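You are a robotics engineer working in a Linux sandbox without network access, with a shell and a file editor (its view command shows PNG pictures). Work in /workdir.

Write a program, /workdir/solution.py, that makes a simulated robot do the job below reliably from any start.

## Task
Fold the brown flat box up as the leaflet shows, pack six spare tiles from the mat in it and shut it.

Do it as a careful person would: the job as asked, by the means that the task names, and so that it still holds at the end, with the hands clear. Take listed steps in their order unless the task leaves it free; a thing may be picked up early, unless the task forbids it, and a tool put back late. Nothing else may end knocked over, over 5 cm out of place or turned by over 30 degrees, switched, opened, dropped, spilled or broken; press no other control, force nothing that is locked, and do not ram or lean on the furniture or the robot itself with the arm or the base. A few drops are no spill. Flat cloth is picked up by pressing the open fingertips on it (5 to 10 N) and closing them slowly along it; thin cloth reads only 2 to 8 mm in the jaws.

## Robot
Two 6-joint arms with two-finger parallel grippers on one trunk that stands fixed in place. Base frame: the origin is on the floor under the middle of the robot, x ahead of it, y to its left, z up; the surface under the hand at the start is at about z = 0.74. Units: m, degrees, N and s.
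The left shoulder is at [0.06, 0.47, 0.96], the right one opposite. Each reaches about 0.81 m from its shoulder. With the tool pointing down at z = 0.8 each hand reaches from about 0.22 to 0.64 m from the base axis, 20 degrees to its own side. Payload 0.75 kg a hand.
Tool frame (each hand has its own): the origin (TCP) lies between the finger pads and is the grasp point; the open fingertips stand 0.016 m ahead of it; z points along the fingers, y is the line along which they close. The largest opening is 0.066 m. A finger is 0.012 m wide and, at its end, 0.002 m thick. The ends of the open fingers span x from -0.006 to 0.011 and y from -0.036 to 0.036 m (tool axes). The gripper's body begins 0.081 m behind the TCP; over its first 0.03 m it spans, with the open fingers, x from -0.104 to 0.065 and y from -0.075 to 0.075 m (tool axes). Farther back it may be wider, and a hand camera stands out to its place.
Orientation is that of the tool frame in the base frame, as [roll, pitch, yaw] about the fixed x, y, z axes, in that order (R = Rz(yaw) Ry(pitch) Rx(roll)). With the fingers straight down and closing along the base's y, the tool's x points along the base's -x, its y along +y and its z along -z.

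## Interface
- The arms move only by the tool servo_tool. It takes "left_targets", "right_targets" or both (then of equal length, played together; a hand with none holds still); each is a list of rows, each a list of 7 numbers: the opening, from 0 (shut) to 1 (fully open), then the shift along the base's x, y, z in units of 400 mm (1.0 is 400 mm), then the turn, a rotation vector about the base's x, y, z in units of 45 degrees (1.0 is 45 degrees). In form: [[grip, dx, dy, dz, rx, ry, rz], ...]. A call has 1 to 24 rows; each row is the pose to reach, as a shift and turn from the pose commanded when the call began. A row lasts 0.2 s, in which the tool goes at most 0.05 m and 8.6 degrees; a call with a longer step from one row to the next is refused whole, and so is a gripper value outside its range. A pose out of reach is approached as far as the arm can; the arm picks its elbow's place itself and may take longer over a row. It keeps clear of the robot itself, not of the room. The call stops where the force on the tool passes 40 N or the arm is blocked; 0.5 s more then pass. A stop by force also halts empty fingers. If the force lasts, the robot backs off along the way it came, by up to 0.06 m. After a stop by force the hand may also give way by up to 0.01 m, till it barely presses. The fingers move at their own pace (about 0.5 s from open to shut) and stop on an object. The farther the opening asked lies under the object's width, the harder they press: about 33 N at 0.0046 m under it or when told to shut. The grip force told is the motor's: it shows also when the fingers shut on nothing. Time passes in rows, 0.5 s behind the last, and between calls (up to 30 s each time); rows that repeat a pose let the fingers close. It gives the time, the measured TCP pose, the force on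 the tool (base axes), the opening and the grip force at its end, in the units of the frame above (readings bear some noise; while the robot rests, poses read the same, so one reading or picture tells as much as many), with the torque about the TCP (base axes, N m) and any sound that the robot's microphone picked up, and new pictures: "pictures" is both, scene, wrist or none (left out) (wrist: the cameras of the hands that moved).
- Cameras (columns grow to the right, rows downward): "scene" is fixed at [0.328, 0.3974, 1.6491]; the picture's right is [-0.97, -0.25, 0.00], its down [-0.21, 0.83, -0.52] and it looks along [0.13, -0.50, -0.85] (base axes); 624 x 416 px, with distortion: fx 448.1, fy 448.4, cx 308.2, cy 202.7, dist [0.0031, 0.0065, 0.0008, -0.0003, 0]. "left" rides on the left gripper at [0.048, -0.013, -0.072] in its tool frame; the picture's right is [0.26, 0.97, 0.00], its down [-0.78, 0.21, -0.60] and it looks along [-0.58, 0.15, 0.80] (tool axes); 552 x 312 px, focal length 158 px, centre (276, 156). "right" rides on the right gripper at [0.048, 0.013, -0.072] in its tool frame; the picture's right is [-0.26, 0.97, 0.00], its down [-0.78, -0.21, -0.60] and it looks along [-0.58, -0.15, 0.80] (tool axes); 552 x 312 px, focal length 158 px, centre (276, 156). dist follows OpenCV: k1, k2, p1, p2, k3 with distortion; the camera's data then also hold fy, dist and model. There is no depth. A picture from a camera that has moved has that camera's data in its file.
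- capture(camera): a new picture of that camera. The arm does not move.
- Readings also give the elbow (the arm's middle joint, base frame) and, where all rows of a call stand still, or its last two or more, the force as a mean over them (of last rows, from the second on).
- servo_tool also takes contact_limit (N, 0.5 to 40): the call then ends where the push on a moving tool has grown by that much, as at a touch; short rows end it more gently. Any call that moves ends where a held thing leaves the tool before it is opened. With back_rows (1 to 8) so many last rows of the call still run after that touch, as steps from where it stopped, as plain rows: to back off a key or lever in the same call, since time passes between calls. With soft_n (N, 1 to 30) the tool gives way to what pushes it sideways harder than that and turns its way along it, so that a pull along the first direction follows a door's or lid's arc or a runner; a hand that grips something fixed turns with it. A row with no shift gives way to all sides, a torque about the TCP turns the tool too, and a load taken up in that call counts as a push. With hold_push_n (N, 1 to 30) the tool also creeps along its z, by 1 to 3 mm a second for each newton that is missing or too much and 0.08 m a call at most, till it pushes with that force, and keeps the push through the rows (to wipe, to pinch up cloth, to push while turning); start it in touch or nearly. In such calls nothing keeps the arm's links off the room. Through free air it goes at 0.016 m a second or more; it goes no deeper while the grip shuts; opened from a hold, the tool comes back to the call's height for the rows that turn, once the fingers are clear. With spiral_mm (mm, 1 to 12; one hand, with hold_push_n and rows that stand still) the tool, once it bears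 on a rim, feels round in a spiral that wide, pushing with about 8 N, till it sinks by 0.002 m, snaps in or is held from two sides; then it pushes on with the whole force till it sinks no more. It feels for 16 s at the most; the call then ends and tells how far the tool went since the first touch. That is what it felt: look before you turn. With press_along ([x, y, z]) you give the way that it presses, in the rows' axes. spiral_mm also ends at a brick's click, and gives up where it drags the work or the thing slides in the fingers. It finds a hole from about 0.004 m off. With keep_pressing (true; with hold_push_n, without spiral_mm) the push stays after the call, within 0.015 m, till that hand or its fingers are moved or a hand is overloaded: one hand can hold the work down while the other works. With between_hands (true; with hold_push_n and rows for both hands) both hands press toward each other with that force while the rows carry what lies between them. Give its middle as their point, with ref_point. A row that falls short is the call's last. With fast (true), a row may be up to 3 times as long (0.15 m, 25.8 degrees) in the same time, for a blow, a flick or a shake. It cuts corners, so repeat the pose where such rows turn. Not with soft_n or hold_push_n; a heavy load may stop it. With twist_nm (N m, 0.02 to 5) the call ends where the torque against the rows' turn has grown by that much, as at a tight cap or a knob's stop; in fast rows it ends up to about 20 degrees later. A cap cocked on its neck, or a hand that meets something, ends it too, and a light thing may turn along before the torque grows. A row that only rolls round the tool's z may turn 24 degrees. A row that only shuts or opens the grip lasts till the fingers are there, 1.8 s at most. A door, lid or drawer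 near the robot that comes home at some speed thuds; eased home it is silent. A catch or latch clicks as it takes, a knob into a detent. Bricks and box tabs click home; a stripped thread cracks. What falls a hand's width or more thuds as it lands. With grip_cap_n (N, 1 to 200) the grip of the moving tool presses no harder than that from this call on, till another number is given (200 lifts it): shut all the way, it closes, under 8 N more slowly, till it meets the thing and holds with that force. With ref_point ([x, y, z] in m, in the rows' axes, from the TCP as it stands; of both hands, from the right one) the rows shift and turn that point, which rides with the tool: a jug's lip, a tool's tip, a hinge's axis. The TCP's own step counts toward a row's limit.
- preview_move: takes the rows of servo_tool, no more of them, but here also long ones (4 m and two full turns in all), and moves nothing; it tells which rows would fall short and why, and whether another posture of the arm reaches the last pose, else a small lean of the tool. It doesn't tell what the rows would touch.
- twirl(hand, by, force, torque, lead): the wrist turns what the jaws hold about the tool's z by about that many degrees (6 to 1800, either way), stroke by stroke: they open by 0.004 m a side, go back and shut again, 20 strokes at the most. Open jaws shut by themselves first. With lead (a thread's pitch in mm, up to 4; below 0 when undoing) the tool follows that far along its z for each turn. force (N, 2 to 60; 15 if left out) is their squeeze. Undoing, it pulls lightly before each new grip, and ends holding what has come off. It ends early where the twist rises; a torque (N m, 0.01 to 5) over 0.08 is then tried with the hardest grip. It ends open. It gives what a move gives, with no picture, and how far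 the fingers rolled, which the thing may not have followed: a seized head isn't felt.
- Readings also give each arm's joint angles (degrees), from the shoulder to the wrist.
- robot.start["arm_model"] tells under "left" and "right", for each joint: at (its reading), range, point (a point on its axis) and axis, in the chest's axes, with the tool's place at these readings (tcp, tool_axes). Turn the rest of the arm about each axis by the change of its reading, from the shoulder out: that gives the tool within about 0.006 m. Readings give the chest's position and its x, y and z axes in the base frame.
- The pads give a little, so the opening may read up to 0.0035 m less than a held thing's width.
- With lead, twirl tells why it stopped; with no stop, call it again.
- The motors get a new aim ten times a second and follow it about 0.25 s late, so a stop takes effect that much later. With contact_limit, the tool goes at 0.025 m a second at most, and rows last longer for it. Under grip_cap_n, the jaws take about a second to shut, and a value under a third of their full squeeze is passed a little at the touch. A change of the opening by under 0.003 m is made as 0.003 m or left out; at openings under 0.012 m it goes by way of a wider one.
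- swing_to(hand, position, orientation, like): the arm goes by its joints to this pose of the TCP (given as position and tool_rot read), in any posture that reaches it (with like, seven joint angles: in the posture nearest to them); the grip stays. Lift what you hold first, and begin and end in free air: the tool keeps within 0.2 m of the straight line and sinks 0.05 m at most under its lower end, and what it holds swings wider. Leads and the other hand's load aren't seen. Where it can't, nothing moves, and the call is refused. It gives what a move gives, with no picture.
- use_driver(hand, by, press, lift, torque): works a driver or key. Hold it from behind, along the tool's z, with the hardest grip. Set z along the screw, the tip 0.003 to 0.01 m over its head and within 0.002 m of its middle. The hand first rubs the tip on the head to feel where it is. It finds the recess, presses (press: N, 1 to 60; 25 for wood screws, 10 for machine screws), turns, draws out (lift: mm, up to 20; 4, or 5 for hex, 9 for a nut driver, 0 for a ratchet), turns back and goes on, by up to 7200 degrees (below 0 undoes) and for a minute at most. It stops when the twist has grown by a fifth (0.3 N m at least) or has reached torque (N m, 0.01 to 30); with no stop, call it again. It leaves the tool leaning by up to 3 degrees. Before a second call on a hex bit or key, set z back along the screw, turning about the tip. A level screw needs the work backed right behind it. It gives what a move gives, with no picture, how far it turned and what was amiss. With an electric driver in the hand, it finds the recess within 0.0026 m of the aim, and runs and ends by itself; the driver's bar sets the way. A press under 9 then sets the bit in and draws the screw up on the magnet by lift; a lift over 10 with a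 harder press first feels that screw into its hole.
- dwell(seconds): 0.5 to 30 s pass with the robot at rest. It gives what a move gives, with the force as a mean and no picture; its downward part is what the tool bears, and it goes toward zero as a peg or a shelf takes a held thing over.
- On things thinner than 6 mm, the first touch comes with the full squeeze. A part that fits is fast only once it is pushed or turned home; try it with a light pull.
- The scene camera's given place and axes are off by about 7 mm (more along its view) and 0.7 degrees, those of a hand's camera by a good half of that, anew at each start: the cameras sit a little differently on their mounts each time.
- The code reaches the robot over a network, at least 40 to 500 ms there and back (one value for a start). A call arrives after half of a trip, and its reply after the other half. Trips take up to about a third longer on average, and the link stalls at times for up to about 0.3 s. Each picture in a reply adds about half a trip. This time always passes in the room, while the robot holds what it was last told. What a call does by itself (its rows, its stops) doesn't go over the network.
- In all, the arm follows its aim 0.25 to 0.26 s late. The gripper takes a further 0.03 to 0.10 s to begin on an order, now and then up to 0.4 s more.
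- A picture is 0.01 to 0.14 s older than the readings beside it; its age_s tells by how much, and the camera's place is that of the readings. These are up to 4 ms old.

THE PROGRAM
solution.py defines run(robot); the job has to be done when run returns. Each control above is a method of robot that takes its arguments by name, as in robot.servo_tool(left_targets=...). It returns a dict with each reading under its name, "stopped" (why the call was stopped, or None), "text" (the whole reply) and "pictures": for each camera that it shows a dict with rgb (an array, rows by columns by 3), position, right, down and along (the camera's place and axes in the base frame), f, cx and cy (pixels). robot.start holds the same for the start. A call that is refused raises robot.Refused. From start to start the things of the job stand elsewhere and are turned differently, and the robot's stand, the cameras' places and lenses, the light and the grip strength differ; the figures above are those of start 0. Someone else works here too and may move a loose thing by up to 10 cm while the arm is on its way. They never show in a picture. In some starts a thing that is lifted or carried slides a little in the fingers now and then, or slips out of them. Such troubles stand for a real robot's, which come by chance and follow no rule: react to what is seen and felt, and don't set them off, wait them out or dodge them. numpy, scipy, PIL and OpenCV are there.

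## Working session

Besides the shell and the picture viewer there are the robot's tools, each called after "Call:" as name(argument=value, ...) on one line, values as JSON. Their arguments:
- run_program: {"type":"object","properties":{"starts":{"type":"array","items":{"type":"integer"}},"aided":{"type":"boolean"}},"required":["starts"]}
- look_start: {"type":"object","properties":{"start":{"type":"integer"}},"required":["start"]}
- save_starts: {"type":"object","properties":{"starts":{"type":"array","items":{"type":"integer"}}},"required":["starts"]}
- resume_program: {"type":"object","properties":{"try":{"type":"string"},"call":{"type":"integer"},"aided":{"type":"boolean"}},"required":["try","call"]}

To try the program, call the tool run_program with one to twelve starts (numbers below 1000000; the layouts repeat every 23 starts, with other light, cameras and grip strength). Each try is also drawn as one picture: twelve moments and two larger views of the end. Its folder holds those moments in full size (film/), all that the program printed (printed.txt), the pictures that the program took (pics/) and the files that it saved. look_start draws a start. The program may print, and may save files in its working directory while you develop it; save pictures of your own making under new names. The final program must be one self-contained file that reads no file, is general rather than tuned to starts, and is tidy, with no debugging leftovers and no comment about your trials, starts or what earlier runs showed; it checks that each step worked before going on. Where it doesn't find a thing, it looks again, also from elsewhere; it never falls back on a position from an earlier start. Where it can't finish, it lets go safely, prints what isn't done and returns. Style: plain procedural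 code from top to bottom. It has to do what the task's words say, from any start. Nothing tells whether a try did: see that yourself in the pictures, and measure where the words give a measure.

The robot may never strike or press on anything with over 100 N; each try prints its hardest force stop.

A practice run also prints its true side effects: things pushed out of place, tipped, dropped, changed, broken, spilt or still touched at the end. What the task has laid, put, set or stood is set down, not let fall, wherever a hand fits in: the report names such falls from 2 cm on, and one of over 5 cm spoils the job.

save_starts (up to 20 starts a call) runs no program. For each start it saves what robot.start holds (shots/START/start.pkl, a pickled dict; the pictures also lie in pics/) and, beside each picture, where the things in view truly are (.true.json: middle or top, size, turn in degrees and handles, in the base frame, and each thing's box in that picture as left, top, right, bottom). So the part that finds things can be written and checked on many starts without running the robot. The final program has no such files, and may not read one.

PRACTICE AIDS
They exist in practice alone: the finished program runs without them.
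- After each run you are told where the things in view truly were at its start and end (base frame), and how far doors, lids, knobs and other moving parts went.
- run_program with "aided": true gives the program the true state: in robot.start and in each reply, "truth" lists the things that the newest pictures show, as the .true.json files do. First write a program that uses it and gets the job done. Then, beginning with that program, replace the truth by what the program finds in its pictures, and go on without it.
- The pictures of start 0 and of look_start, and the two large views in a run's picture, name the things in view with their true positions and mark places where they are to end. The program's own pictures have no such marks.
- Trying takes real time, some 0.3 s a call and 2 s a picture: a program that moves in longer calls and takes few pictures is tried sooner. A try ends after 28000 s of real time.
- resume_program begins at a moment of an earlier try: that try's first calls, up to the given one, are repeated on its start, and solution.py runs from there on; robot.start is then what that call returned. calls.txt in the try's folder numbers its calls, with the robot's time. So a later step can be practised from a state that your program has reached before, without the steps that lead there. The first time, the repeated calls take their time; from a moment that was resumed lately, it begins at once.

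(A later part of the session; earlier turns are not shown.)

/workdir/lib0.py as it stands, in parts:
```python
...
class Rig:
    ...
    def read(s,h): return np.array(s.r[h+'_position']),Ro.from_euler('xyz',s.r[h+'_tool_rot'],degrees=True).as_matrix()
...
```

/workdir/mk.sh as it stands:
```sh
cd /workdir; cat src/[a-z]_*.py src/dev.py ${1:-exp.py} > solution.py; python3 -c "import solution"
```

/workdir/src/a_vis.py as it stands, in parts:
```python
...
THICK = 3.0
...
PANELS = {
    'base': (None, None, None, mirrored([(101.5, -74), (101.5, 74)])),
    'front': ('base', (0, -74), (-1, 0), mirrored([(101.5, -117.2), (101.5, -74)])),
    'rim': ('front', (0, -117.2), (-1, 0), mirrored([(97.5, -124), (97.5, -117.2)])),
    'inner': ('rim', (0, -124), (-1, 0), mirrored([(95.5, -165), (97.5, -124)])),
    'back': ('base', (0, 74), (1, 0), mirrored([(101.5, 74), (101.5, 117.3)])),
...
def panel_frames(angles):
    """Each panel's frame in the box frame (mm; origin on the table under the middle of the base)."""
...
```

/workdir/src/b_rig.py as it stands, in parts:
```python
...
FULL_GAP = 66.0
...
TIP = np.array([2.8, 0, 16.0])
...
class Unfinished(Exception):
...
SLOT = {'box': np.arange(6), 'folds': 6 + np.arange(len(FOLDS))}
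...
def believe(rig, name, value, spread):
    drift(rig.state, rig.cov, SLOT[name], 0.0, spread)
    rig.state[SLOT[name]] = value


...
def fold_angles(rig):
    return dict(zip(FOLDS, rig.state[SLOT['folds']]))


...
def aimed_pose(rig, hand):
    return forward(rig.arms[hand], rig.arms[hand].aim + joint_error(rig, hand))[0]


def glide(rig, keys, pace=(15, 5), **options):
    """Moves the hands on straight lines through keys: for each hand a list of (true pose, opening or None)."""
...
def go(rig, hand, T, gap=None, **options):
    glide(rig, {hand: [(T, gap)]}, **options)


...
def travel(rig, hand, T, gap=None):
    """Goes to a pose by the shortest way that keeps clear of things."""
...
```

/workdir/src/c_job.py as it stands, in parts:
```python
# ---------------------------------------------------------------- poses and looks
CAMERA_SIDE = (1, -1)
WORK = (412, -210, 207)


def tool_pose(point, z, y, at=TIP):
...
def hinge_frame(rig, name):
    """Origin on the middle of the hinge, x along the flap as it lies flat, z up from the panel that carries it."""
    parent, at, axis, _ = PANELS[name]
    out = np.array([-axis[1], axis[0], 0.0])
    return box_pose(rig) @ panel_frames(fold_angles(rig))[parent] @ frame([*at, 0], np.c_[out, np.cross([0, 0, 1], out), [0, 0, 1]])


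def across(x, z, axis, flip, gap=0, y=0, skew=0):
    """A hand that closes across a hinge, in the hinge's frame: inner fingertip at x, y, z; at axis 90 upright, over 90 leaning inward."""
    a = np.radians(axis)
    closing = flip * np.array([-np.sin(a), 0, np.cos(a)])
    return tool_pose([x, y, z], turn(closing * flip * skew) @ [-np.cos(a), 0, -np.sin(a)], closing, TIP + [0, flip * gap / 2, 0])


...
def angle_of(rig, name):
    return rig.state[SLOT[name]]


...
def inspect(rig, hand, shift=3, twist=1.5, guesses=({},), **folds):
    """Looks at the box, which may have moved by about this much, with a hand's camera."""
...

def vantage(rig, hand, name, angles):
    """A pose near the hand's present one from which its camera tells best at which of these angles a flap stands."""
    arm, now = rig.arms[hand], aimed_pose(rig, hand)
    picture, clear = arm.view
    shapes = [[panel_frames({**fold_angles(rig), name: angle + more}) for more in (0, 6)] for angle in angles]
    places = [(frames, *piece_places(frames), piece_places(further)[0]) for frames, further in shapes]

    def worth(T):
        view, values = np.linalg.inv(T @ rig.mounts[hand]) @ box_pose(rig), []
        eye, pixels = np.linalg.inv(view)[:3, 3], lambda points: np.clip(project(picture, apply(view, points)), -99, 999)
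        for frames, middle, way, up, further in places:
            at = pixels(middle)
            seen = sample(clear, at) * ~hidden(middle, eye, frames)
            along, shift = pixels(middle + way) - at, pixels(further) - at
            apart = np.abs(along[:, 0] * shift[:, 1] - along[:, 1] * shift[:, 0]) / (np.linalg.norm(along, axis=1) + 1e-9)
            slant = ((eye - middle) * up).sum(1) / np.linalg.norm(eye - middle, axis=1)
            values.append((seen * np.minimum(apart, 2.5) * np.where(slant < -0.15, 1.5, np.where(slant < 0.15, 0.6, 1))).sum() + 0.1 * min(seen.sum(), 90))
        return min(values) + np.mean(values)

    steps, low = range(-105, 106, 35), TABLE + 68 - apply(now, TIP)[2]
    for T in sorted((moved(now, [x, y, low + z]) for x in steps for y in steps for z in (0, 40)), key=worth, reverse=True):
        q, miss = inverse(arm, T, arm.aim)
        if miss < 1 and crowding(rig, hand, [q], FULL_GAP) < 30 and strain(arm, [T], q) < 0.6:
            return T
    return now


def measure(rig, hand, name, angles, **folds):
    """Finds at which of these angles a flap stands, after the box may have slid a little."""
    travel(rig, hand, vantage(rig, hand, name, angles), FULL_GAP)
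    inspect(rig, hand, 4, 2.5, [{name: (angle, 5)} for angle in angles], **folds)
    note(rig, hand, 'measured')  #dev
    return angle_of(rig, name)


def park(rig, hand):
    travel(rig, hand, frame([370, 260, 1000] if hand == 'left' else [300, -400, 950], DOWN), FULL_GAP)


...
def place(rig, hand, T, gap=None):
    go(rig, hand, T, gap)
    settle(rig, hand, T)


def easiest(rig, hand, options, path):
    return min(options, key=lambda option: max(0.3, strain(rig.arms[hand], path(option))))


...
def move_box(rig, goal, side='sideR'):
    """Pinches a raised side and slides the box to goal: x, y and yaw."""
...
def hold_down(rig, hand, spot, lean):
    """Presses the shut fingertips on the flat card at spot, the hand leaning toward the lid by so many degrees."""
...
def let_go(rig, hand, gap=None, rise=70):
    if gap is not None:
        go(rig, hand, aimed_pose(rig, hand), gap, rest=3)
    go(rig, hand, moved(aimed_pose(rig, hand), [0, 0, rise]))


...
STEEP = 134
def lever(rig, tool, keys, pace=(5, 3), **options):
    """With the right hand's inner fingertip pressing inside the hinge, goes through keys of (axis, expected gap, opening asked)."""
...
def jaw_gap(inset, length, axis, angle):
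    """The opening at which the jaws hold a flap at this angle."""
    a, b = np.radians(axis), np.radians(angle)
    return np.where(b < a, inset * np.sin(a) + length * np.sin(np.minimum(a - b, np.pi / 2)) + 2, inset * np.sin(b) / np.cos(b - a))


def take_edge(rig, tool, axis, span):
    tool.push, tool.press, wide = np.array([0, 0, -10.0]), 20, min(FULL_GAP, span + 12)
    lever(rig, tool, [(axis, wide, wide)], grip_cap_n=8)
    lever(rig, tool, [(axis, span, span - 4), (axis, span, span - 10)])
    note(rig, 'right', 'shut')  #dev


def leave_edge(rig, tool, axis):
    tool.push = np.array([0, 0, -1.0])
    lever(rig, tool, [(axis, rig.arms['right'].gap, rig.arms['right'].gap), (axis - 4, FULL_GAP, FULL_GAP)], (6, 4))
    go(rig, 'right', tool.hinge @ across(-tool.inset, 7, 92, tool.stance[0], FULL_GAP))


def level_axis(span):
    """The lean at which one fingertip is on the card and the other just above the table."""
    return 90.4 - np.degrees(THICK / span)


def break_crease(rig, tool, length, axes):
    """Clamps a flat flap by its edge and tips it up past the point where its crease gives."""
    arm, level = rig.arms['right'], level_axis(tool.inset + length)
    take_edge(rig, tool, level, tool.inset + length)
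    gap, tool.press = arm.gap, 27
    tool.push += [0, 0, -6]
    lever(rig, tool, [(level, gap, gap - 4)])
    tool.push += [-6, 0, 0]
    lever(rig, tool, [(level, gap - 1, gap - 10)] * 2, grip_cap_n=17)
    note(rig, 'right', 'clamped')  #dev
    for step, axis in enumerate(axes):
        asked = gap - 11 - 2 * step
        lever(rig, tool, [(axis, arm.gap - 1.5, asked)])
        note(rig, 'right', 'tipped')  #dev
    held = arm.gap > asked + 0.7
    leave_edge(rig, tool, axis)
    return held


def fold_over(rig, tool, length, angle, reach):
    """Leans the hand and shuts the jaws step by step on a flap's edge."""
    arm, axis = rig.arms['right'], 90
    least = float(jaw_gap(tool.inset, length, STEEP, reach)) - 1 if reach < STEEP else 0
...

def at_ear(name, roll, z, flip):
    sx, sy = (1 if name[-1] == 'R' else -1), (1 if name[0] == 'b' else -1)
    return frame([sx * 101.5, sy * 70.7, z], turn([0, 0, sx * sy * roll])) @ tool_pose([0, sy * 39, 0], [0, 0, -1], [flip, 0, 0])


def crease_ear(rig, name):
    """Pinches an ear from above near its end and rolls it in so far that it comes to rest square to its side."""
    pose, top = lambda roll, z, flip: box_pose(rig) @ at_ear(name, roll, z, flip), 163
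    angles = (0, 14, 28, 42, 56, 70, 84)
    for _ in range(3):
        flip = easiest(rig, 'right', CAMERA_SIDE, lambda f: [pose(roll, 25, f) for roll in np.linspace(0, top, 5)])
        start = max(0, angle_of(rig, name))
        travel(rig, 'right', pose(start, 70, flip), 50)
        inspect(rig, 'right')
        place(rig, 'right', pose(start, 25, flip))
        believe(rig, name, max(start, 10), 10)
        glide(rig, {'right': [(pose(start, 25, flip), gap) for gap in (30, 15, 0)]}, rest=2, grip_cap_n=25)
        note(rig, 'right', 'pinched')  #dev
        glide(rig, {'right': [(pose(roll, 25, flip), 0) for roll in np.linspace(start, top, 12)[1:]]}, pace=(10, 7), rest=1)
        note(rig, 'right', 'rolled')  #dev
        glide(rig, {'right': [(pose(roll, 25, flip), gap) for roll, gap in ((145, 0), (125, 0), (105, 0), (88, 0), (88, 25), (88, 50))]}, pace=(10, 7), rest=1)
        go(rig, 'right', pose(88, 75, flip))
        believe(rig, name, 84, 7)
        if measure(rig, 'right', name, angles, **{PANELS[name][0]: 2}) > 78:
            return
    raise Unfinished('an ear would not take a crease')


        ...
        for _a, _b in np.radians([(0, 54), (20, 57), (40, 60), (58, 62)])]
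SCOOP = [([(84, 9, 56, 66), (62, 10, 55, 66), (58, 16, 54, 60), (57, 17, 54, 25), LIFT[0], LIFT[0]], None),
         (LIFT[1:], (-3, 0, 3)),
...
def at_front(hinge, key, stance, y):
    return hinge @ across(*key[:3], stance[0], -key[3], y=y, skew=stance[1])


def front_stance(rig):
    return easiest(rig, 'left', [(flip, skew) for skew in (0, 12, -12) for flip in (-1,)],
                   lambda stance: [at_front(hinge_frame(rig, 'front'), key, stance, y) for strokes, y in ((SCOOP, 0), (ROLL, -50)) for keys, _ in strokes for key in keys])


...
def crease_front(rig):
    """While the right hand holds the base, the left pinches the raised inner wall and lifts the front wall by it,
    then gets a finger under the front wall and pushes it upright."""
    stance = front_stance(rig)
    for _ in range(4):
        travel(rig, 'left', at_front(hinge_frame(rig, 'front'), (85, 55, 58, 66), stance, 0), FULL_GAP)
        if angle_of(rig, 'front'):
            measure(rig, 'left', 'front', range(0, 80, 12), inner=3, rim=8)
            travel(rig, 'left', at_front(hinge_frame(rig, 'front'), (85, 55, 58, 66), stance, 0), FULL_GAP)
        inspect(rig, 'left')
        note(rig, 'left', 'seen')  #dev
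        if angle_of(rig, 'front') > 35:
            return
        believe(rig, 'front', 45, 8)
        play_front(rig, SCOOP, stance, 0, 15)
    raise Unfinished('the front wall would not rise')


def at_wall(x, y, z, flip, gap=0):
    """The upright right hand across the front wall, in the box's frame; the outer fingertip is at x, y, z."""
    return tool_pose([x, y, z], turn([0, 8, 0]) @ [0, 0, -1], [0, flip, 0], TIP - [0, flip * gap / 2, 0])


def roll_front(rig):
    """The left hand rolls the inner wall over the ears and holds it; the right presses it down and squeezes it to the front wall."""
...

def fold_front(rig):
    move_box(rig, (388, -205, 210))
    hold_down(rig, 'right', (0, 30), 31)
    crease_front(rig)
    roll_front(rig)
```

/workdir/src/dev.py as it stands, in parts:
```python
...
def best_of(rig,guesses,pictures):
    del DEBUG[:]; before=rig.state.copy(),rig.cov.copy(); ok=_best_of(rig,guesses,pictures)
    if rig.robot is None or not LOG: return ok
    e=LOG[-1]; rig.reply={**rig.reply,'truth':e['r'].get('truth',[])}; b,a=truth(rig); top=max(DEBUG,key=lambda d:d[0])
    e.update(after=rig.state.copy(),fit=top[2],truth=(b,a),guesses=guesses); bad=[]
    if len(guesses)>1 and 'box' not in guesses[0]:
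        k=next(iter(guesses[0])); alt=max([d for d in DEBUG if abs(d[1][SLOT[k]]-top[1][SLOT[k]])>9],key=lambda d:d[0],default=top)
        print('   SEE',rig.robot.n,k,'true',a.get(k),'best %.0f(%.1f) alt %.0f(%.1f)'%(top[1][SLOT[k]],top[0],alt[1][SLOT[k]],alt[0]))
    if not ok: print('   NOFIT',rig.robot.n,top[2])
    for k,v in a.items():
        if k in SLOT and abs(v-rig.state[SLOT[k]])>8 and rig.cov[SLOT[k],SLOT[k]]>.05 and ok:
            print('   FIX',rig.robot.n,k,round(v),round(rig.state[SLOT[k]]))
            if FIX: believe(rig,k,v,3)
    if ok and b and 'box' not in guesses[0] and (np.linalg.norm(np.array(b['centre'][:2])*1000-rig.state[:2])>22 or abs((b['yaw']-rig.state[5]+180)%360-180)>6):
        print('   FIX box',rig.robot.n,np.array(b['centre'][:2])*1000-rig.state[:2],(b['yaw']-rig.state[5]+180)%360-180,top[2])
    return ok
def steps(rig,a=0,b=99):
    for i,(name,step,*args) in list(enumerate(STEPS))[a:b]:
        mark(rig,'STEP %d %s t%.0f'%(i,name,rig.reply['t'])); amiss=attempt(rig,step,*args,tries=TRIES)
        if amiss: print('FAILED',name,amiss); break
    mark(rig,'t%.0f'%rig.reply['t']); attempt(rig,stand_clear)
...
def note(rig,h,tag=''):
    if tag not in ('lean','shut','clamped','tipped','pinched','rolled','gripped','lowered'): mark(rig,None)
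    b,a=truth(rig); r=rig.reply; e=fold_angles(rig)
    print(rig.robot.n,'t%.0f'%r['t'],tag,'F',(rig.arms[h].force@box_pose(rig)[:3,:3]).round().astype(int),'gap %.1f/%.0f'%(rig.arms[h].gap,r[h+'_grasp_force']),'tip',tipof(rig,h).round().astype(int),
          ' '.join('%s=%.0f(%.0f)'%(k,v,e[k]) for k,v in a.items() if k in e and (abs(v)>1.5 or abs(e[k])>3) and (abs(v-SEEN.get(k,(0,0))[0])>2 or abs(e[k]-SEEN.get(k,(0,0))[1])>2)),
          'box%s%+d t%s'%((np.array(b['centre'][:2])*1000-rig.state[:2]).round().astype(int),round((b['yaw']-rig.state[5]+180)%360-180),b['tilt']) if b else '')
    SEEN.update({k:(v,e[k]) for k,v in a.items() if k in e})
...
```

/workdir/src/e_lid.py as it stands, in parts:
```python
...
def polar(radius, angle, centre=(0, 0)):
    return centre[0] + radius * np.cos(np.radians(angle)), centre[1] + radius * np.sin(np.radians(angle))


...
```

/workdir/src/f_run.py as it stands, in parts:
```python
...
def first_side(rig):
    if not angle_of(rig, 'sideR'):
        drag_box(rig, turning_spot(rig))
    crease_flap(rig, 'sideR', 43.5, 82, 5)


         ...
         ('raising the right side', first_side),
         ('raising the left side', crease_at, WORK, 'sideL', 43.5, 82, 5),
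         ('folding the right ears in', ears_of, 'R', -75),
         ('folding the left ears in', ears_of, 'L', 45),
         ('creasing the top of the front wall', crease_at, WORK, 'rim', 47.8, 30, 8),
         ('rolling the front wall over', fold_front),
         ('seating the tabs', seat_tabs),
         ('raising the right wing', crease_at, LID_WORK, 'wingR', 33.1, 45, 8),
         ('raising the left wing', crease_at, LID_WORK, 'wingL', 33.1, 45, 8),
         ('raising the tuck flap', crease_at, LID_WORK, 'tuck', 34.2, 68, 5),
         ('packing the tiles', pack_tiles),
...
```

```bash
cd /workdir && python3 - <<'E'
import re
s=open('src/c_job.py').read()
a=s.index("def vantage("); b=s.index("    places = [(frames")
s=s[:a]+'''def shared(hinges, angle):
    return {name: angle / len(hinges) for name in hinges}


def bend_of(rig, hinges):
    return sum(angle_of(rig, name) for name in hinges)


def vantage(rig, hand, hinges, angles):
    """A pose near the hand's present one from which its camera tells best at which of these angles a flap stands."""
    arm, now = rig.arms[hand], aimed_pose(rig, hand)
    picture, clear = arm.view
    shapes = [[panel_frames({**fold_angles(rig), **shared(hinges, angle + more)}) for more in (0, 6)] for angle in angles]
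'''+s[b:]
a=s.index("def measure("); b=s.index("def park(")
s=s[:a]+'''def measure(rig, hand, hinges, angles, **folds):
    """Finds at which of these angles a flap stands, after the box may have slid a little."""
    travel(rig, hand, vantage(rig, hand, hinges, angles), FULL_GAP)
    inspect(rig, hand, 4, 2.5, [{name: (part, 5) for name, part in shared(hinges, angle).items()} for angle in angles], **folds)
    note(rig, hand, 'measured')  #dev
    return bend_of(rig, hinges)


'''+s[b:]
a=s.index("def take_edge("); b=s.index("def at_ear(")
s=s[:a]+'''def take_edge(rig, tool, axis, span):
    tool.push, tool.press, wide = np.array([0, 0, -10.0]), 18, min(FULL_GAP, span + 12)
    lever(rig, tool, [(axis, wide, wide)], grip_cap_n=9)
    lever(rig, tool, [(axis, span, span - 3), (axis, span, span - 9)])
    note(rig, 'right', 'shut')  #dev


def leave_edge(rig, tool, axis):
    tool.push = np.array([0, 0, -1.0])
    lever(rig, tool, [(axis, rig.arms['right'].gap, rig.arms['right'].gap), (axis - 4, FULL_GAP, FULL_GAP)], (6, 4))
    go(rig, 'right', tool.hinge @ across(-tool.inset, 7, 92, tool.stance[0], FULL_GAP))


def level_axis(span):
    """The lean at which one fingertip is on the card and the other just touches the table."""
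    return 89.6 - np.degrees(THICK / span)


def break_crease(rig, tool, axis, pinch):
    """Keeps the edge clamped and tips it up, a little at a time, past the point where the crease gives. Returns the lean reached."""
    arm, tool.press = rig.arms['right'], 26
    tool.push += [0, 0, -6]
    lever(rig, tool, [(axis + 1, arm.gap, arm.gap - 3)])
    for axis in axis + 1 + 3.5 * np.arange(1, 7):
        gap = arm.gap
        lever(rig, tool, [(axis - 3.5, gap, gap - pinch), (axis, gap, gap - pinch)], grip_cap_n=24)
        note(rig, 'right', 'tipped')  #dev
    return axis


def fold_over(rig, tool, axis, least):
    """Leans the hand and shuts the jaws step by step on the edge, down to this opening. Returns the lean reached."""
    arm, tool.press = rig.arms['right'], 21
    for _ in range(12):
        axis, gap = min(STEEP, axis + 10), arm.gap
        asked = max(least, gap - 11) if axis == STEEP else min(gap - 5, max(least, gap - 11))
        lever(rig, tool, [(axis, max(0, gap - 4), asked)], grip_cap_n=11 if axis < 125 else 9)
        note(rig, 'right', 'lean')  #dev
        if arm.gap < 2 or (axis == STEEP and gap - arm.gap < 2):
            break
    return axis


def lever_path(hinge, stance):
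    return [hinge @ across(-20, 0, axis, stance[0], 40, skew=stance[1] * (axis - 95) / 37) for axis in (90, STEEP)]


def lever_stance(rig, name):
    return easiest(rig, 'right', [(flip, skew) for skew in (0, 20, -20) for flip in CAMERA_SIDE], lambda s: lever_path(hinge_frame(rig, name), s))


def crease_flap(rig, hinges, length, wanted, slack, pinch=4.5):
    """With one fingertip inside a hinge and the other at the flap's edge, levers the flap up, stroke by stroke,
    till the jaws can shut on it and fold it so far over that it comes to rest at the wanted angle."""
    name, stance = hinges[0], lever_stance(rig, hinges[0])
    reach = wanted / 0.585 + 11.6 * len(hinges)
    last_inset = max(24, (length * np.sin(np.radians(reach - STEEP)) + 3) / np.sin(np.radians(STEEP)))
    pose = lambda inset, z, axis=90: hinge_frame(rig, name) @ across(-inset, z, axis, stance[0], FULL_GAP)
    angles = range(0, wanted + 26, 11)
    travel(rig, 'right', pose(12, 70), FULL_GAP)
    inspect(rig, 'right')
    angle = bend_of(rig, hinges) and measure(rig, 'right', hinges, angles)
    for _ in range(6):
        if angle > wanted - slack:
            return
        inset = min(last_inset, FULL_GAP - 5 - length * np.cos(np.radians(angle)))
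        axis = level_axis(inset + length) if angle < 8 else 89
        go(rig, 'right', pose(inset, 55, axis), FULL_GAP)
        place(rig, 'right', pose(inset, 20, axis))
        inspect(rig, 'right', 1, 0.5)
        place(rig, 'right', pose(inset, 7, axis))
        tool = SimpleNamespace(hinge=hinge_frame(rig, name), stance=stance, inset=inset)
        believe(rig, name, max(angle_of(rig, name), 10), 10)
        take_edge(rig, tool, axis, inset + length * np.cos(np.radians(angle)))
        if angle < 14:
            axis = break_crease(rig, tool, axis, pinch)
        leave_edge(rig, tool, fold_over(rig, tool, axis, float(jaw_gap(inset, length, STEEP, reach)) - 3 if reach < STEEP else 0))
        go(rig, 'right', pose(inset, 55))
        angle = measure(rig, 'right', hinges, angles)
        if angle < 8:
            pinch += 1
        if inset == last_inset and angle > 60:
            last_inset += 0.9 * (wanted - angle)
    raise Unfinished('the %s would not take a crease' % name)


'''+s[b:]
s=s.replace("measure(rig, 'right', name, angles, **{PANELS[name][0]: 2})","measure(rig, 'right', [name], angles, **{PANELS[name][0]: 2})")
s=s.replace("measure(rig, 'left', 'front', range(0, 80, 12), inner=3, rim=8)","measure(rig, 'left', ['front'], range(0, 80, 12), inner=5, rim=5)")
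s=s.replace("CAMERA_SIDE = (1, -1)\n","CAMERA_SIDE = (1, -1)\nHOOK = ('rim', 'inner')\n")
s=s.replace("([(84, 9, 56, 66), (62, 10, 55, 66)","([(99, 7, 56, 66), (84, 7, 56, 66), (62, 10, 55, 66)")
s=s.replace('''def at_wall(''','''def curl_hook(rig):
    """Pinches the inner wall and the rim down to their root, and curls them inward."""
    arm, (flip, skew) = rig.arms['right'], lever_stance(rig, 'front')
    pose = lambda front, axis, gap, out=0: (hinge_frame(rig, 'front') @ across(*polar(out, axis, polar(40, front)), axis, flip, skew=skew * max(0, axis - 95) / 37), gap)
    look_again = lambda: measure(rig, 'right', HOOK, range(10, 125, 14), front=6)
    travel(rig, 'right', *pose(45, 90, FULL_GAP, 60))
    look_again()
    for _ in range(3):
        front = angle_of(rig, 'front')
        axis = np.clip(front + bend_of(rig, HOOK), 72, 115)
        travel(rig, 'right', *pose(front, axis, 40, 62))
        place(rig, 'right', *pose(front, axis, 34))
        glide(rig, {'right': [pose(front, axis, gap) for gap in (22, 10, 0)]}, rest=3, grip_cap_n=28)
        note(rig, 'right', 'deep')  #dev
        glide(rig, {'right': [pose(*key, 0) for key in np.linspace((front, axis), (27, STEEP), 5)[1:]]}, pace=(6, 4), push={'right': ([0, 0, -7], TIP)}, rest=2)
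        note(rig, 'right', 'curled')  #dev
        glide(rig, {'right': [pose(*key) for key in ((35, 122, 0), (40, 110, 0), (40, 110, 20), (40, 110, 40), (40, 110, 40, 62))]}, pace=(10, 4))
        if look_again() > 50:
            return
    raise Unfinished('the rim would not take a crease')


def at_wall(''')
a=s.index("def fold_front(")
s=s[:a]+'''def raise_front(rig):
    move_box(rig, FRONT_WORK)
    hold_down(rig, 'right', (0, 30), 31)
    crease_front(rig)
    park(rig, 'left')
    let_go(rig, 'right')


def fold_front(rig):
    move_box(rig, FRONT_WORK)
    hold_down(rig, 'right', (0, 30), 31)
    travel(rig, 'left', at_front(hinge_frame(rig, 'front'), (100, 55, 58, 66), front_stance(rig), -50), FULL_GAP)
    inspect(rig, 'left')
    roll_front(rig)
'''
s=s.replace("WORK = (412, -210, 207)\n","WORK = (412, -210, 207)\nFRONT_WORK = (388, -205, 210)\n")
open('src/c_job.py','w').write(s)
s=open('src/f_run.py').read()
s=s.replace("crease_flap(rig, 'sideR', 43.5, 82, 5)","crease_flap(rig, ['sideR'], 43.5, 82, 5)").replace("WORK, 'sideL'","WORK, ['sideL']").replace("'rim', 47.8, 30, 8),","HOOK, 47.8, 38, 13),\n         ('raising the front wall', raise_front),\n         ('creasing the rim', curl_hook),")
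s=s.replace("'wingR', 33.1","['wingR'], 33.1").replace("'wingL', 33.1","['wingL'], 33.1").replace("'tuck', 34.2, 68, 5)","['tuck'], 34.2, 68, 5, 6)")
open('src/f_run.py','w').write(s)
s=open('src/dev.py').read()
s=s.replace("""        if k in SLOT and abs(v-rig.state[SLOT[k]])>8""","""        if k in HOOK and all(h in a for h in HOOK) and abs(a['rim']+a['inner']-bend_of(rig,HOOK))<10: continue
        if k in SLOT and abs(v-rig.state[SLOT[k]])>8""")
s=s.replace("'shut','clamped','tipped'","'shut','deep','curled','tipped'")
open('src/dev.py','w').write(s)
E
cat > exp.py <<'E'
RESUME=('072_start24',299)
def experiment(rig):
    steps(rig,5,10)
E
sh mk.sh
```

```text
(no output)
```

Call:
resume_program(try="072_start24", call=299, aided=true)

```text
start 24: the program ran to its end; ended at 974 s after 299 calls; force stops 1, the hardest at 40 N; side effects: none; picture: runs/076_start24/film.png
truly, at the start (base frame, m): brown flat box middle [0.419, -0.244, 0.741], turned 141.0 degrees; spare tile middle [0.459, 0.21, 0.757], turned 0.0 degrees; brown flat box inside top [0.418, -0.245, 0.743], turned 141.0 degrees; spare tile middle [0.382, 0.118, 0.757], turned 7.0 degrees; spare tile middle [0.375, 0.203, 0.757], turned 2.0 degrees; spare tile middle [0.388, 0.033, 0.757], turned 9.0 degrees; spare tile middle [0.472, 0.04, 0.757], turned -1.0 degrees; spare tile middle [0.465, 0.125, 0.757], turned 12.0 degrees; brown flat box right side middle [0.324, -0.166, 0.741], turned to 0.0 degrees (shut 90.0, open 0.0); brown flat box right back ear middle [0.263, -0.239, 0.741], turned to 0.0 degrees (shut 90.0, open 0.0); brown flat box right front ear middle [0.386, -0.09, 0.741], turned to -0.0 degrees (shut 90.0, open 0.0); brown flat box front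 wall middle [0.48, -0.17, 0.741], turned to -0.0 degrees (shut 90.0, open 0.0); brown flat box back wall middle [0.358, -0.318, 0.741], turned to 0.0 degrees (shut 90.0, open 0.0); brown flat box wall top middle [0.495, -0.15, 0.741], turned to -0.0 degrees (shut 90.0, open 0.0); mat middle [0.423, 0.122, 0.744], turned 5.0 degrees; brown flat box inner wall middle [0.511, -0.132, 0.741], turned to 0.0 degrees (shut 90.0, open 0.0)
truly, at the end (base frame, m): brown flat box middle [0.382, -0.201, 0.742], turned -151.0 degrees; brown flat box inside top [0.383, -0.202, 0.743], turned -151.0 degrees; spare tile middle [0.382, 0.118, 0.757], turned 7.0 degrees; spare tile middle [0.388, 0.033, 0.757], turned 9.0 degrees; spare tile middle [0.472, 0.04, 0.757], turned -1.0 degrees; spare tile middle [0.465, 0.125, 0.757], turned 12.0 degrees; brown flat box right back ear middle [0.349, -0.302, 0.764], turned to 82.8 degrees (shut 90.0, open 0.0); brown flat box right lid wing middle [0.373, -0.421, 0.742], turned to 0.1 degrees (shut 90.0, open 0.0); brown flat box right side middle [0.292, -0.249, 0.763], turned to 88.6 degrees (shut 90.0, open 0.0); brown flat box back wall middle [0.428, -0.285, 0.742], turned to -0.2 degrees (shut 90.0, open 0.0); brown flat box lid middle [0.471, -0.364, 0.741], turned to 0.2 degrees (shut 90.0, open 0.0); mat middle [0.423, 0.122, 0.744], turned 5.0 degrees; brown flat box lid flap middle [0.512, -0.44, 0.742], turned to 1.0 degrees (shut 90.0, open 0.0); brown flat box wall top middle [0.348, -0.138, 0.785], turned to 81.2 degrees (shut 90.0, open 0.0); brown flat box left back ear middle [0.486, -0.229, 0.764], turned to 81.5 degrees (shut 90.0, open 0.0); brown flat box inner wall middle [0.35, -0.141, 0.764], turned to 97.8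 degrees (shut 90.0, open 0.0)
truly, parts that move: brown flat box right side turns from 90 (shut) to 0 (open) degrees: 0 at the start, 0 to 141.9 on the way, 88.6 at the end; brown flat box right back ear turns from 90 (shut) to 0 (open) degrees: 0 at the start, -15.8 to 159.1 on the way, 82.8 at the end; brown flat box right front ear turns from 90 (shut) to 0 (open) degrees: -0 at the start, -15.8 to 157.8 on the way, 89.5 at the end; brown flat box front wall turns from 90 (shut) to 0 (open) degrees: -0 at the start, -1.1 to 90.8 on the way, 89.4 at the end; brown flat box back wall turns from 90 (shut) to 0 (open) degrees: 0 at the start, -2.6 to 4.2 on the way, -0.2 at the end; brown flat box wall top turns from 90 (shut) to 0 (open) degrees: -0 at the start, -0.2 to 107.8 on the way, 81.2 at the end; brown flat box inner wall turns from 90 (shut) to 0 (open) degrees: 0 at the start, -8.1 to 109 on the way, 97.8 at the end; brown flat box lid turns from 90 (shut) to 0 (open) degrees: 0 at the start, -2.2 to 0.2 on the way, 0.2 at the end
FAILED rolling the front wall over the box was lost from sight
```

```bash
cd /workdir && grep -v "lower tip" runs/076*/log.txt | cut -c1-140
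```

```text
MARK 299 STEP 5 creasing the top of the front wall t522
309 t537 shut F [-5 -3 18] gap 58.9/8 tip [   1 -137    2] rim=0(10) fearL=84(83) fearR=83(82) sideL=81(83) sideR=82(83) box[-2 -3]+0 t0
311 t544 tipped F [-6 -5 23] gap 58.7/10 tip [   1 -137    4] inner=3(0) rim=4(10) box[-2 -3]+0 t0
312 t546 tipped F [-3 -4 25] gap 58.3/10 tip [   2 -137    6] rim=6(10) box[-2 -3]+0 t0
313 t547 tipped F [-6 -6 22] gap 58.0/9 tip [   2 -136    8] inner=7(0) rim=8(10) bearL=82(82) box[-2 -3]+0 t0
314 t548 tipped F [-5 -5 24] gap 57.8/8 tip [   2 -136    9] inner=9(0) rim=10(10) box[-2 -3]+0 t0
315 t555 tipped F [-5 -5 24] gap 57.4/8 tip [   2 -135   11] inner=12(0) rim=12(10) box[-2 -3]+0 t0
316 t561 tipped F [-6 -7 25] gap 57.0/7 tip [   2 -135   13] inner=14(0) rim=15(10) box[-2 -3]+0 t0
317 t563 lean F [-1 -8 19] gap 49.9/8 tip [   3 -135   16] rim=24(10) box[-2 -4]+0 t0
318 t565 lean F [ -1 -10  21] gap 48.4/8 tip [   3 -132   19] rim=33(10) box[-1 -4]+0 t0
319 t566 lean F [ 0 -8 23] gap 47.7/8 tip [   3 -131   21] rim=38(10) box[-1 -4]+0 t0
   SEE 325 rim true 14.5 best 4(29.4) alt 33(16.9)
325 t575 measured F [-1 -1 -2] gap 65.5/0 tip [  17 -193   66] inner=-1(8) rim=14(4) box[-2 -4]+0 t0
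333 t589 shut F [-4 -1 18] gap 59.8/7 tip [   1 -134    3] rim=14(10) box[-2 -4]+0 t0
335 t591 tipped F [-4 -3 24] gap 59.4/10 tip [   2 -133    5] inner=2(8) rim=18(10) box[-2 -4]+0 t0
336 t593 tipped F [-3 -2 27] gap 58.9/9 tip [   2 -133    7] rim=22(10) box[-2 -4]+0 t0
337 t594 tipped F [-3 -2 26] gap 58.7/8 tip [   2 -132    8] rim=24(10) box[-2 -4]+0 t0
338 t595 tipped F [-1 -2 26] gap 58.0/7 tip [   2 -132   10] rim=28(10) box[-2 -4]+0 t0
339 t597 tipped F [-6 -2 25] gap 57.4/5 tip [   2 -131   12] rim=31(10) box[-2 -4]+0 t0
340 t603 tipped F [-1 -2 28] gap 56.5/7 tip [   2 -130   14] rim=34(10) box[-2 -4]+0 t0
341 t605 lean F [-1 -4 20] gap 49.8/6 tip [   2 -132   17] inner=12(8) rim=40(10) box[-2 -4]+0 t0
342 t606 lean F [-1 -8 20] gap 47.1/8 tip [   2 -130   19] rim=50(10) box[-2 -4]+0 t0
343 t607 lean F [ 0 -9 22] gap 46.8/7 tip [   2 -129   20] rim=53(10) box[-2 -4]+0 t0
   SEE 350 rim true 23.2 best 11(26.6) alt 11(26.6)
350 t616 measured F [-5 -2 -1] gap 65.5/0 tip [  16 -190   64] inner=0(12) rim=23(11) box[-2 -5]+0 t0
359 t631 shut F [-5 -2 17] gap 60.1/8 tip [   1 -129    2]  box[-3 -5]+0 t0
360 t633 lean F [-6 -5 12] gap 54.4/6 tip [   2 -129    8] inner=4(13) rim=34(11) box[-2 -5]+0 t0
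361 t634 lean F [-6 -7 20] gap 48.4/3 tip [   3 -128   11] inner=7(13) rim=43(11) box[-2 -7]+0 t0
362 t636 lean F [ 1 -6 19] gap 45.9/4 tip [   3 -126   15] inner=11(13) rim=53(11) box[-2 -7]+0 t0
363 t638 lean F [ 0 -7 21] gap 42.8/9 tip [   3 -124   17] rim=63(11) box[-2 -7]+0 t0
364 t639 lean F [ 4 -7 24] gap 46.9/8 tip [   3 -124   20] rim=60(11) box[-2 -7]+0 t0
   SEE 370 rim true 30.2 best 19(29.1) alt 7(23.1)
370 t648 measured F [-4 -3 -2] gap 65.8/0 tip [  47 -204   66] inner=1(9) rim=30(19) box[ 0 -4]+0 t0
MARK 370 STEP 6 raising the front wall t648
380 t663 moved F [ 1  0 -3] gap 62.1/0 tip [103   0  69] bearR=83(83) rim=30(24) inner=1(6) box[-1 -2]+0 t0
390 t676 seen F [ 1  6 -2] gap 65.8/0 tip [   2 -133   73]  box[-3 -3]+0 t0
395 t682 front F [ 0  7 -3] gap 2.2/22 tip [   1 -130   19] inner=7(7) rim=39(23) front=5(45) box[-2 -3]+0 t0
398 t686 front F [  0 -11  -7] gap 3.3/13 tip [  1 -96  70] inner=-8(7) rim=8(23) front=63(45) back=4(0) box[-1 -3]-1 t4
402 t692 front F [-1 -6  1] gap 66.0/0 tip [  0 -83  28] rim=28(23) front=29(45) inner=2(7) box[-1 -3]+0 t0
405 t696 front F [  0 -12  -1] gap 66.0/0 tip [  0 -48  62] front=91(45) fearL=94(83) fearR=94(83) box[-1 -3]+0 t0
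408 t699 front F [ 0  7 -2] gap 66.0/0 tip [   1 -114   43] front=44(45) fearL=84(83) fearR=83(83) box[-1 -3]+0 t0
   SEE 413 front true 44.2 best 44(31.2) alt 70(26.1)
413 t706 measured F [ 1  3 -2] gap 66.0/0 tip [  88 -180  108] inner=1(4) box[ 1 -5]+0 t0
416 t710 seen F [ 0 -5  0] gap 66.0/0 tip [   4 -135   75]  box[-1 -4]+0 t0
MARK 419 STEP 7 creasing the rim t716
   SEE 424 rim true 28.0 best 17(50.0) alt -9(48.5)
424 t725 measured F [-4 -2  0] gap 66.0/0 tip [  29 -120   66] inner=1(18) rim=28(17) box[-1 -3]+0 t0
428 t734 deep F [-2 -1  4] gap 4.6/22 tip [  -1 -102   28] rim=36(17) box[-1 -4]+0 t0
429 t738 curled F [ 4 -1 10] gap 2.5/22 tip [   4 -107   15] inner=8(18) rim=108(17) front=16(43) box[  1 -11]+0 t0
   SEE 433 rim true 56.3 best -4(48.7) alt 31(48.1)
   FIX 433 rim 56 -4
433 t746 measured F [-3  0 -2] gap 66.0/0 tip [  30 -106  105] rim=56(56) front=33(34) box[-3 -3]-1 t0
MARK 433 STEP 8 rolling the front wall over t746
449 t767 front F [ 0 -6  1] gap 35.1/0 tip [ -48 -140   41]  box[-1 -3]+0 t0
452 t770 front F [ 0 -8  2] gap 34.9/0 tip [-49 -83  54] rim=65(57) front=70(33) box[-1 -3]+0 t0
455 t772 front F [  0 -11   4] gap 35.5/1 tip [-49 -61  52] fearL=100(83) rim=60(57) front=88(33) box[-1 -3]+0 t0
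458 t775 front F [ 0 -7  6] gap 42.8/2 tip [-49 -61  32] fearL=103(83) rim=94(57) front=85(33) inner=7(-1) sideL=91(84) box[-1 -3]+0 t0
461 t776 front F [  0 -10  13] gap 43.0/2 tip [-49 -58  29]  box[-1 -3]+0 t0
464 t779 front F [ 0  9 11] gap 31.9/9 tip [-49 -64  33] fearL=98(83) front=84(33) inner=13(-1) box[-1 -3]+0 t0
471 t793 squeezed F [5 7 1] gap 24.8/21 tip [ 56 -71   5] fearR=90(89) fearL=90(89) rim=96(87) front=88(84) inner=63(21) sideR=91(92) sideL=
MISHAP 478 the inner wall would not roll over
   FIX 488 inner 101 21
507 t849 front F [ 0 -6  2] gap 34.7/0 tip [ -50 -140   41] rim=79(87) front=89(89) inner=100(92) sideL=88(92) box[ 0 -4]+1 t0
510 t852 front F [ 0 -6  2] gap 34.7/0 tip [-48 -83  53]  box[ 0 -4]+1 t0
513 t855 front F [ 1 -8  1] gap 34.7/0 tip [-49 -61  50]  box[ 0 -4]+1 t0
516 t857 front F [ 1 -6  2] gap 42.4/0 tip [-49 -66  21]  box[ 0 -4]+1 t0
519 t859 front F [ -1 -11   6] gap 42.6/1 tip [-49 -65  16]  box[ 0 -4]+1 t0
  call 520 heard: click, click
522 t861 front F [ 0 20  3] gap 30.6/6 tip [-48 -69  16]  box[-1  1]+2 t0
   NOFIT 526 (51, 0.37675287308025146)
   NOFIT 527 (50, 0.43493698109265533)
MISHAP 527 the box was lost from sight
   FIX 540 rim 81 90
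   FIX 540 inner 98 29
552 t914 moved F [ 1  0 -3] gap 61.6/0 tip [101   1  68] rim=81(80) inner=98(98) box[ 1 -2]+0 t0
567 t930 front F [ 0 -5  2] gap 34.7/0 tip [ -50 -140   43]  box[-1 -3]+1 t0
570 t934 front F [ 0 -5  3] gap 34.7/0 tip [-50 -84  54]  box[-1 -3]+1 t0
573 t936 front F [ 0 -6  1] gap 34.7/0 tip [-49 -62  51]  box[-1 -3]+1 t0
576 t938 front F [ 0 -7  1] gap 40.6/0 tip [-49 -66  22]  box[-1 -3]+1 t0
579 t940 front F [ -1 -10   7] gap 43.8/0 tip [-49 -64  16]  box[-1 -3]+1 t0
582 t942 front F [ 1 20  3] gap 28.6/7 tip [-47 -70  16]  box[-3  2]+3 t0
  call 583 stopped in row 5 (left hand): the held thing left the tool; the commanded pose is now the measured one
   NOFIT 588 (51, 0.39790005358224706)
   NOFIT 589 (52, 0.39704920736271243)
MISHAP 589 the box was lost from sight
FAILED rolling the front wall over the box was lost from sight
MARK 589 t952
MARK 598 end
```

```bash
cd /workdir && sed -n 110,257p src/a_vis.py
```

```text
    soft = cv2.GaussianBlur(picture['rgb'].astype(np.float32), (0, 0), 1.2) + 3
    grey, warmth = soft.mean(2), np.log(soft[..., 0] / soft[..., 2])
    dark = (grey < 0.45 * np.percentile(grey, 85)) & (warmth < min(np.median(warmth[grey < np.percentile(grey, 12)]), 0.45) + 0.2)
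    block = np.ones((7, 7), np.uint8)
    return cv2.dilate(cv2.morphologyEx(dark.astype(np.uint8), cv2.MORPH_OPEN, block), block) == 0


def redness(picture):
    """About 0.45 on tiles, -0.3 on the mat and 0 elsewhere; then where the picture is clear of the robot."""
    L = np.log(cv2.GaussianBlur(picture['rgb'].astype(np.float32), (0, 0), 0.8) + 12)
    red, clear = L[..., 0] - 1.5 * L[..., 1] + 0.5 * L[..., 2], clear_of_robot(picture)
    return np.dstack([red - np.median(red[clear]), clear]).astype(np.float32)


def prepare(picture):
    """Log colours, then where neither the robot nor a tile is in the way."""
    red = redness(picture)
    tiles = cv2.morphologyEx((red[..., 0] > 0.25).astype(np.uint8), cv2.MORPH_OPEN, np.ones((3, 3), np.uint8))
    return np.dstack([np.log(picture['rgb'] + 10.0), red[..., 1] * (cv2.dilate(tiles, np.ones((7, 7), np.uint8)) == 0)]).astype(np.float32)


def hidden(points, eye, frames):
    """Which points (box frame) lie behind a panel as seen from the eye."""
    out = np.zeros(len(points), bool)
    for name, T in frames.items():
        back = np.linalg.inv(T)
        p, e = apply(back, points), apply(back, eye)
        crossing = (p[:, 2] * e[2] < 0) & (np.abs(p[:, 2]) > 2.2)
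        hit = p[:, :2] + (e[:2] - p[:, :2]) * (p[:, 2] / np.where(crossing, p[:, 2] - e[2], 1))[:, None]
        corners = np.array(PANELS[name][3], float)
        ways = np.roll(corners, -1, 0) - corners
        ways /= np.linalg.norm(ways, axis=1)[:, None]
        inside = ways[:, 0] * (hit[:, None, 1] - corners[:, 1]) - ways[:, 1] * (hit[:, None, 0] - corners[:, 0])
        out |= crossing & (inside > -2).all(1)
    return out


def piece_places(frames):
    """Each piece's middle, its way and its panel's normal in the box frame."""
    T = np.array([frames[n] for n in NAMES])[PIECES[:, 0].astype(int)]
    return np.einsum('nij,nj->ni', T[:, :3, :2], PIECES[:, 2:4]) + T[:, :3, 3], np.einsum('nij,nj->ni', T[:, :3, :2], PIECES[:, 4:6]), T[:, :3, 2]


def line_evidence(picture, image, view, angles, reach):
    """For each visible piece of a crease or edge: how much the picture looks like it, at offsets across it."""
    frames = panel_frames(angles)
    eye = np.linalg.inv(view)[:3, 3]
    index, crease, flat = PIECES[:, 0].astype(int), PIECES[:, 1] > 0, np.pad(PIECES[:, 2:4], ((0, 0), (0, 1)))
    middle, way, up = piece_places(frames)
    outward = np.cross(way, up)
    sight = eye - middle
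    distance = np.linalg.norm(sight, axis=1)
    sight /= distance[:, None]
    facing = np.sign((sight * up).sum(1))
    pixels = lambda p: project(picture, apply(view, p))
    centre = pixels(middle)
    along = pixels(middle + way) - centre
    across = along[:, ::-1] * (1, -1) / np.maximum(np.linalg.norm(along, axis=1), 1e-9)[:, None]
    spread = ((pixels(middle + outward) - centre) * across).sum(1)
    across *= np.where(spread < 0, -1, 1)[:, None]
    spread = np.abs(spread)
    rim = np.abs(((pixels(middle + up) - centre) * across).sum(1)) * THICK * ((sight * outward).sum(1) > 0)
    band = ~crease & (rim > 0.8)
    flat[:, 2] = np.where(band, 0, facing * THICK / 2)
    middle = middle + up * flat[:, 2:]
    centre = pixels(middle)
    depth = apply(view, middle)[:, 2]
    height, width = image.shape[:2]
    keep = ((depth > 15) & (centre[:, 0] > 3) & (centre[:, 0] < width - 4) & (centre[:, 1] > 3) & (centre[:, 1] < height - 4)
            & ~hidden(middle, eye, frames) & (band | (spread > 0.25)))
    step = np.maximum(0.5, 0.5 * picture['f'] / np.maximum(depth, 15))
    half = int(reach / 0.5) + 12
    offsets = np.arange(-half, half + 1)
    grid = (centre[keep, None, None] + along[keep, None, None] * (PIECES[keep, 6, None] * np.linspace(-1, 1, 9))[:, None, :, None]
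            + across[keep, None, None] * (step[keep, None] * offsets)[:, :, None, None]).astype(np.float32)
    if not keep.any():
        return None
    strips = cv2.remap(image, grid.reshape(len(grid), -1, 2), None, cv2.INTER_LINEAR).reshape(len(grid), -1, 9, 4)
    bent = np.array([abs(angles.get(n, 0)) > 12 for n in NAMES])[index]
    scores = []
    for samples, is_crease, is_bent, is_band, px, wide, thick in zip(strips, crease[keep], bent[keep], band[keep], step[keep], spread[keep], rim[keep]):
        strip, grain = samples.mean(1), samples[..., :3].mean(2).std(1)
        grey = strip[:, :3].mean(1)
        sigma = max(0.9 / px, 1.0)
        score = np.linalg.norm(gaussian_filter1d(strip[:, :3], sigma, axis=0, order=1), axis=1) * sigma / 0.08
        if is_crease:
            sigma = max(1.9 * wide, 1.0) / px
            score = np.maximum(gaussian_filter1d(grey, sigma, order=2, truncate=6) * sigma ** 2 / 0.02, is_bent * 0.6 * score)
        elif is_band:
            sigma = max(0.5 * thick, 0.8) / px
            score = gaussian_filter1d(grey - 1.5 * grain, sigma, order=2, truncate=6) * sigma ** 2 / 0.1
        seen = cv2.erode(strip[:, 3:], np.ones((2 * int(2 * sigma) + 1, 1), np.uint8))[:, 0] > 0.99
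        score = np.maximum(score, 0)
        scores.append(np.where(seen, score / np.sqrt(1 + score ** 2), np.nan))
    return dict(index=index[keep], flat=flat[keep], centre=centre[keep], across=across[keep], step=step[keep],
                score=np.array(scores), offsets=offsets, crease=crease[keep], band=band[keep])


def piece_offsets(picture, view, angles, found):
    frames = panel_frames(angles)
    T = np.array([view @ frames[n] for n in NAMES])[found['index']]
    local = np.einsum('nij,nj->ni', T[:, :3, :3], found['flat']) + T[:, :3, 3]
    return ((project(picture, local) - found['centre']) * found['across']).sum(1) / found['step']


def fit_lines(picture, image, model, covariance, reach=24.0):
    """The parameters (prior: zero mean, this covariance) at which model(parameters) = (view, angles) suits the picture best."""
    count = len(covariance)
    prior = np.linalg.inv(covariance)
    x = np.zeros(count)
    rng = np.random.default_rng(0)
    for stage, span in enumerate((reach, min(reach, 10.0), 4.0)):
        found = line_evidence(picture, image, *model(x), span)
        if found is None:
            return None
        steps = 0.02 * np.sqrt(np.diag(covariance))
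        J = np.array([piece_offsets(picture, *model(x + e), found) / e.sum() for e in np.diag(steps)]).T
        offsets, seen = found['offsets'], ~np.isnan(found['score'])
        score = np.where(seen, found['score'], 0.15)
        rows = np.arange(len(J))
        tries = np.zeros((1, count))
        for blur in ((7, 5, 3, 2), (4, 2.5, 1.5), (1.5, 1))[stage]:
            smooth = gaussian_filter1d(score, blur, axis=1, mode='constant', cval=0.15)
            smooth = smooth - gaussian_filter1d(score, 3 * blur + 4, axis=1, mode='constant', cval=0.15) * 0.7
            local = np.linalg.inv(prior + J.T @ J / len(J) * count / (2.0 * blur) ** 2)
            if stage == 0 and len(tries) == 1:
                tries = rng.multivariate_normal(-x, 1.5 * covariance, 4000)
            for _ in range(3):
                tries = np.vstack([tries, tries[rng.integers(len(tries), size=1200)]
                                   + rng.multivariate_normal(np.zeros(count), local, 1200) * rng.uniform(0.2, 1, (1200, 1))])
                at = np.clip(np.rint(tries @ J.T).astype(int) - offsets[0], 0, len(offsets) - 1)
                value = smooth[rows, at].sum(1) - 0.12 * np.einsum('ni,ij,nj->n', tries + x, prior, tries + x)
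                tries = tries[np.argsort(-value)[:40 if stage == 0 else 12]]
        dx = tries[0]
        if stage == 2:
            for width in (3, 2.5, 2, 2):
                belief = np.where(seen, score, 0) ** 4 * np.exp(-0.5 * ((offsets - (J @ dx)[:, None]) / width) ** 2)
                mass = belief.sum(1)
                peak = (belief * offsets).sum(1) / (mass + 1e-9)
                weight = mass / (mass + 0.15) / 1.5 ** 2
                information = (J.T * weight) @ J
                dx = np.linalg.solve(prior + information, (J.T * weight) @ peak - prior @ x)
        x = x + dx
    at = np.clip(np.rint(J @ dx).astype(int) - offsets[0], 0, len(offsets) - 1)
    usable = seen[rows, at]
    return dict(x=x, information=information, spread=np.linalg.inv(prior + information), used=int(usable.sum()),
                quality=float(score[rows, at][usable].mean()) if usable.any() else 0.0, found=found, hit=np.where(usable, score[rows, at], np.nan),
                residual=(peak - J @ dx), weight=weight)
```

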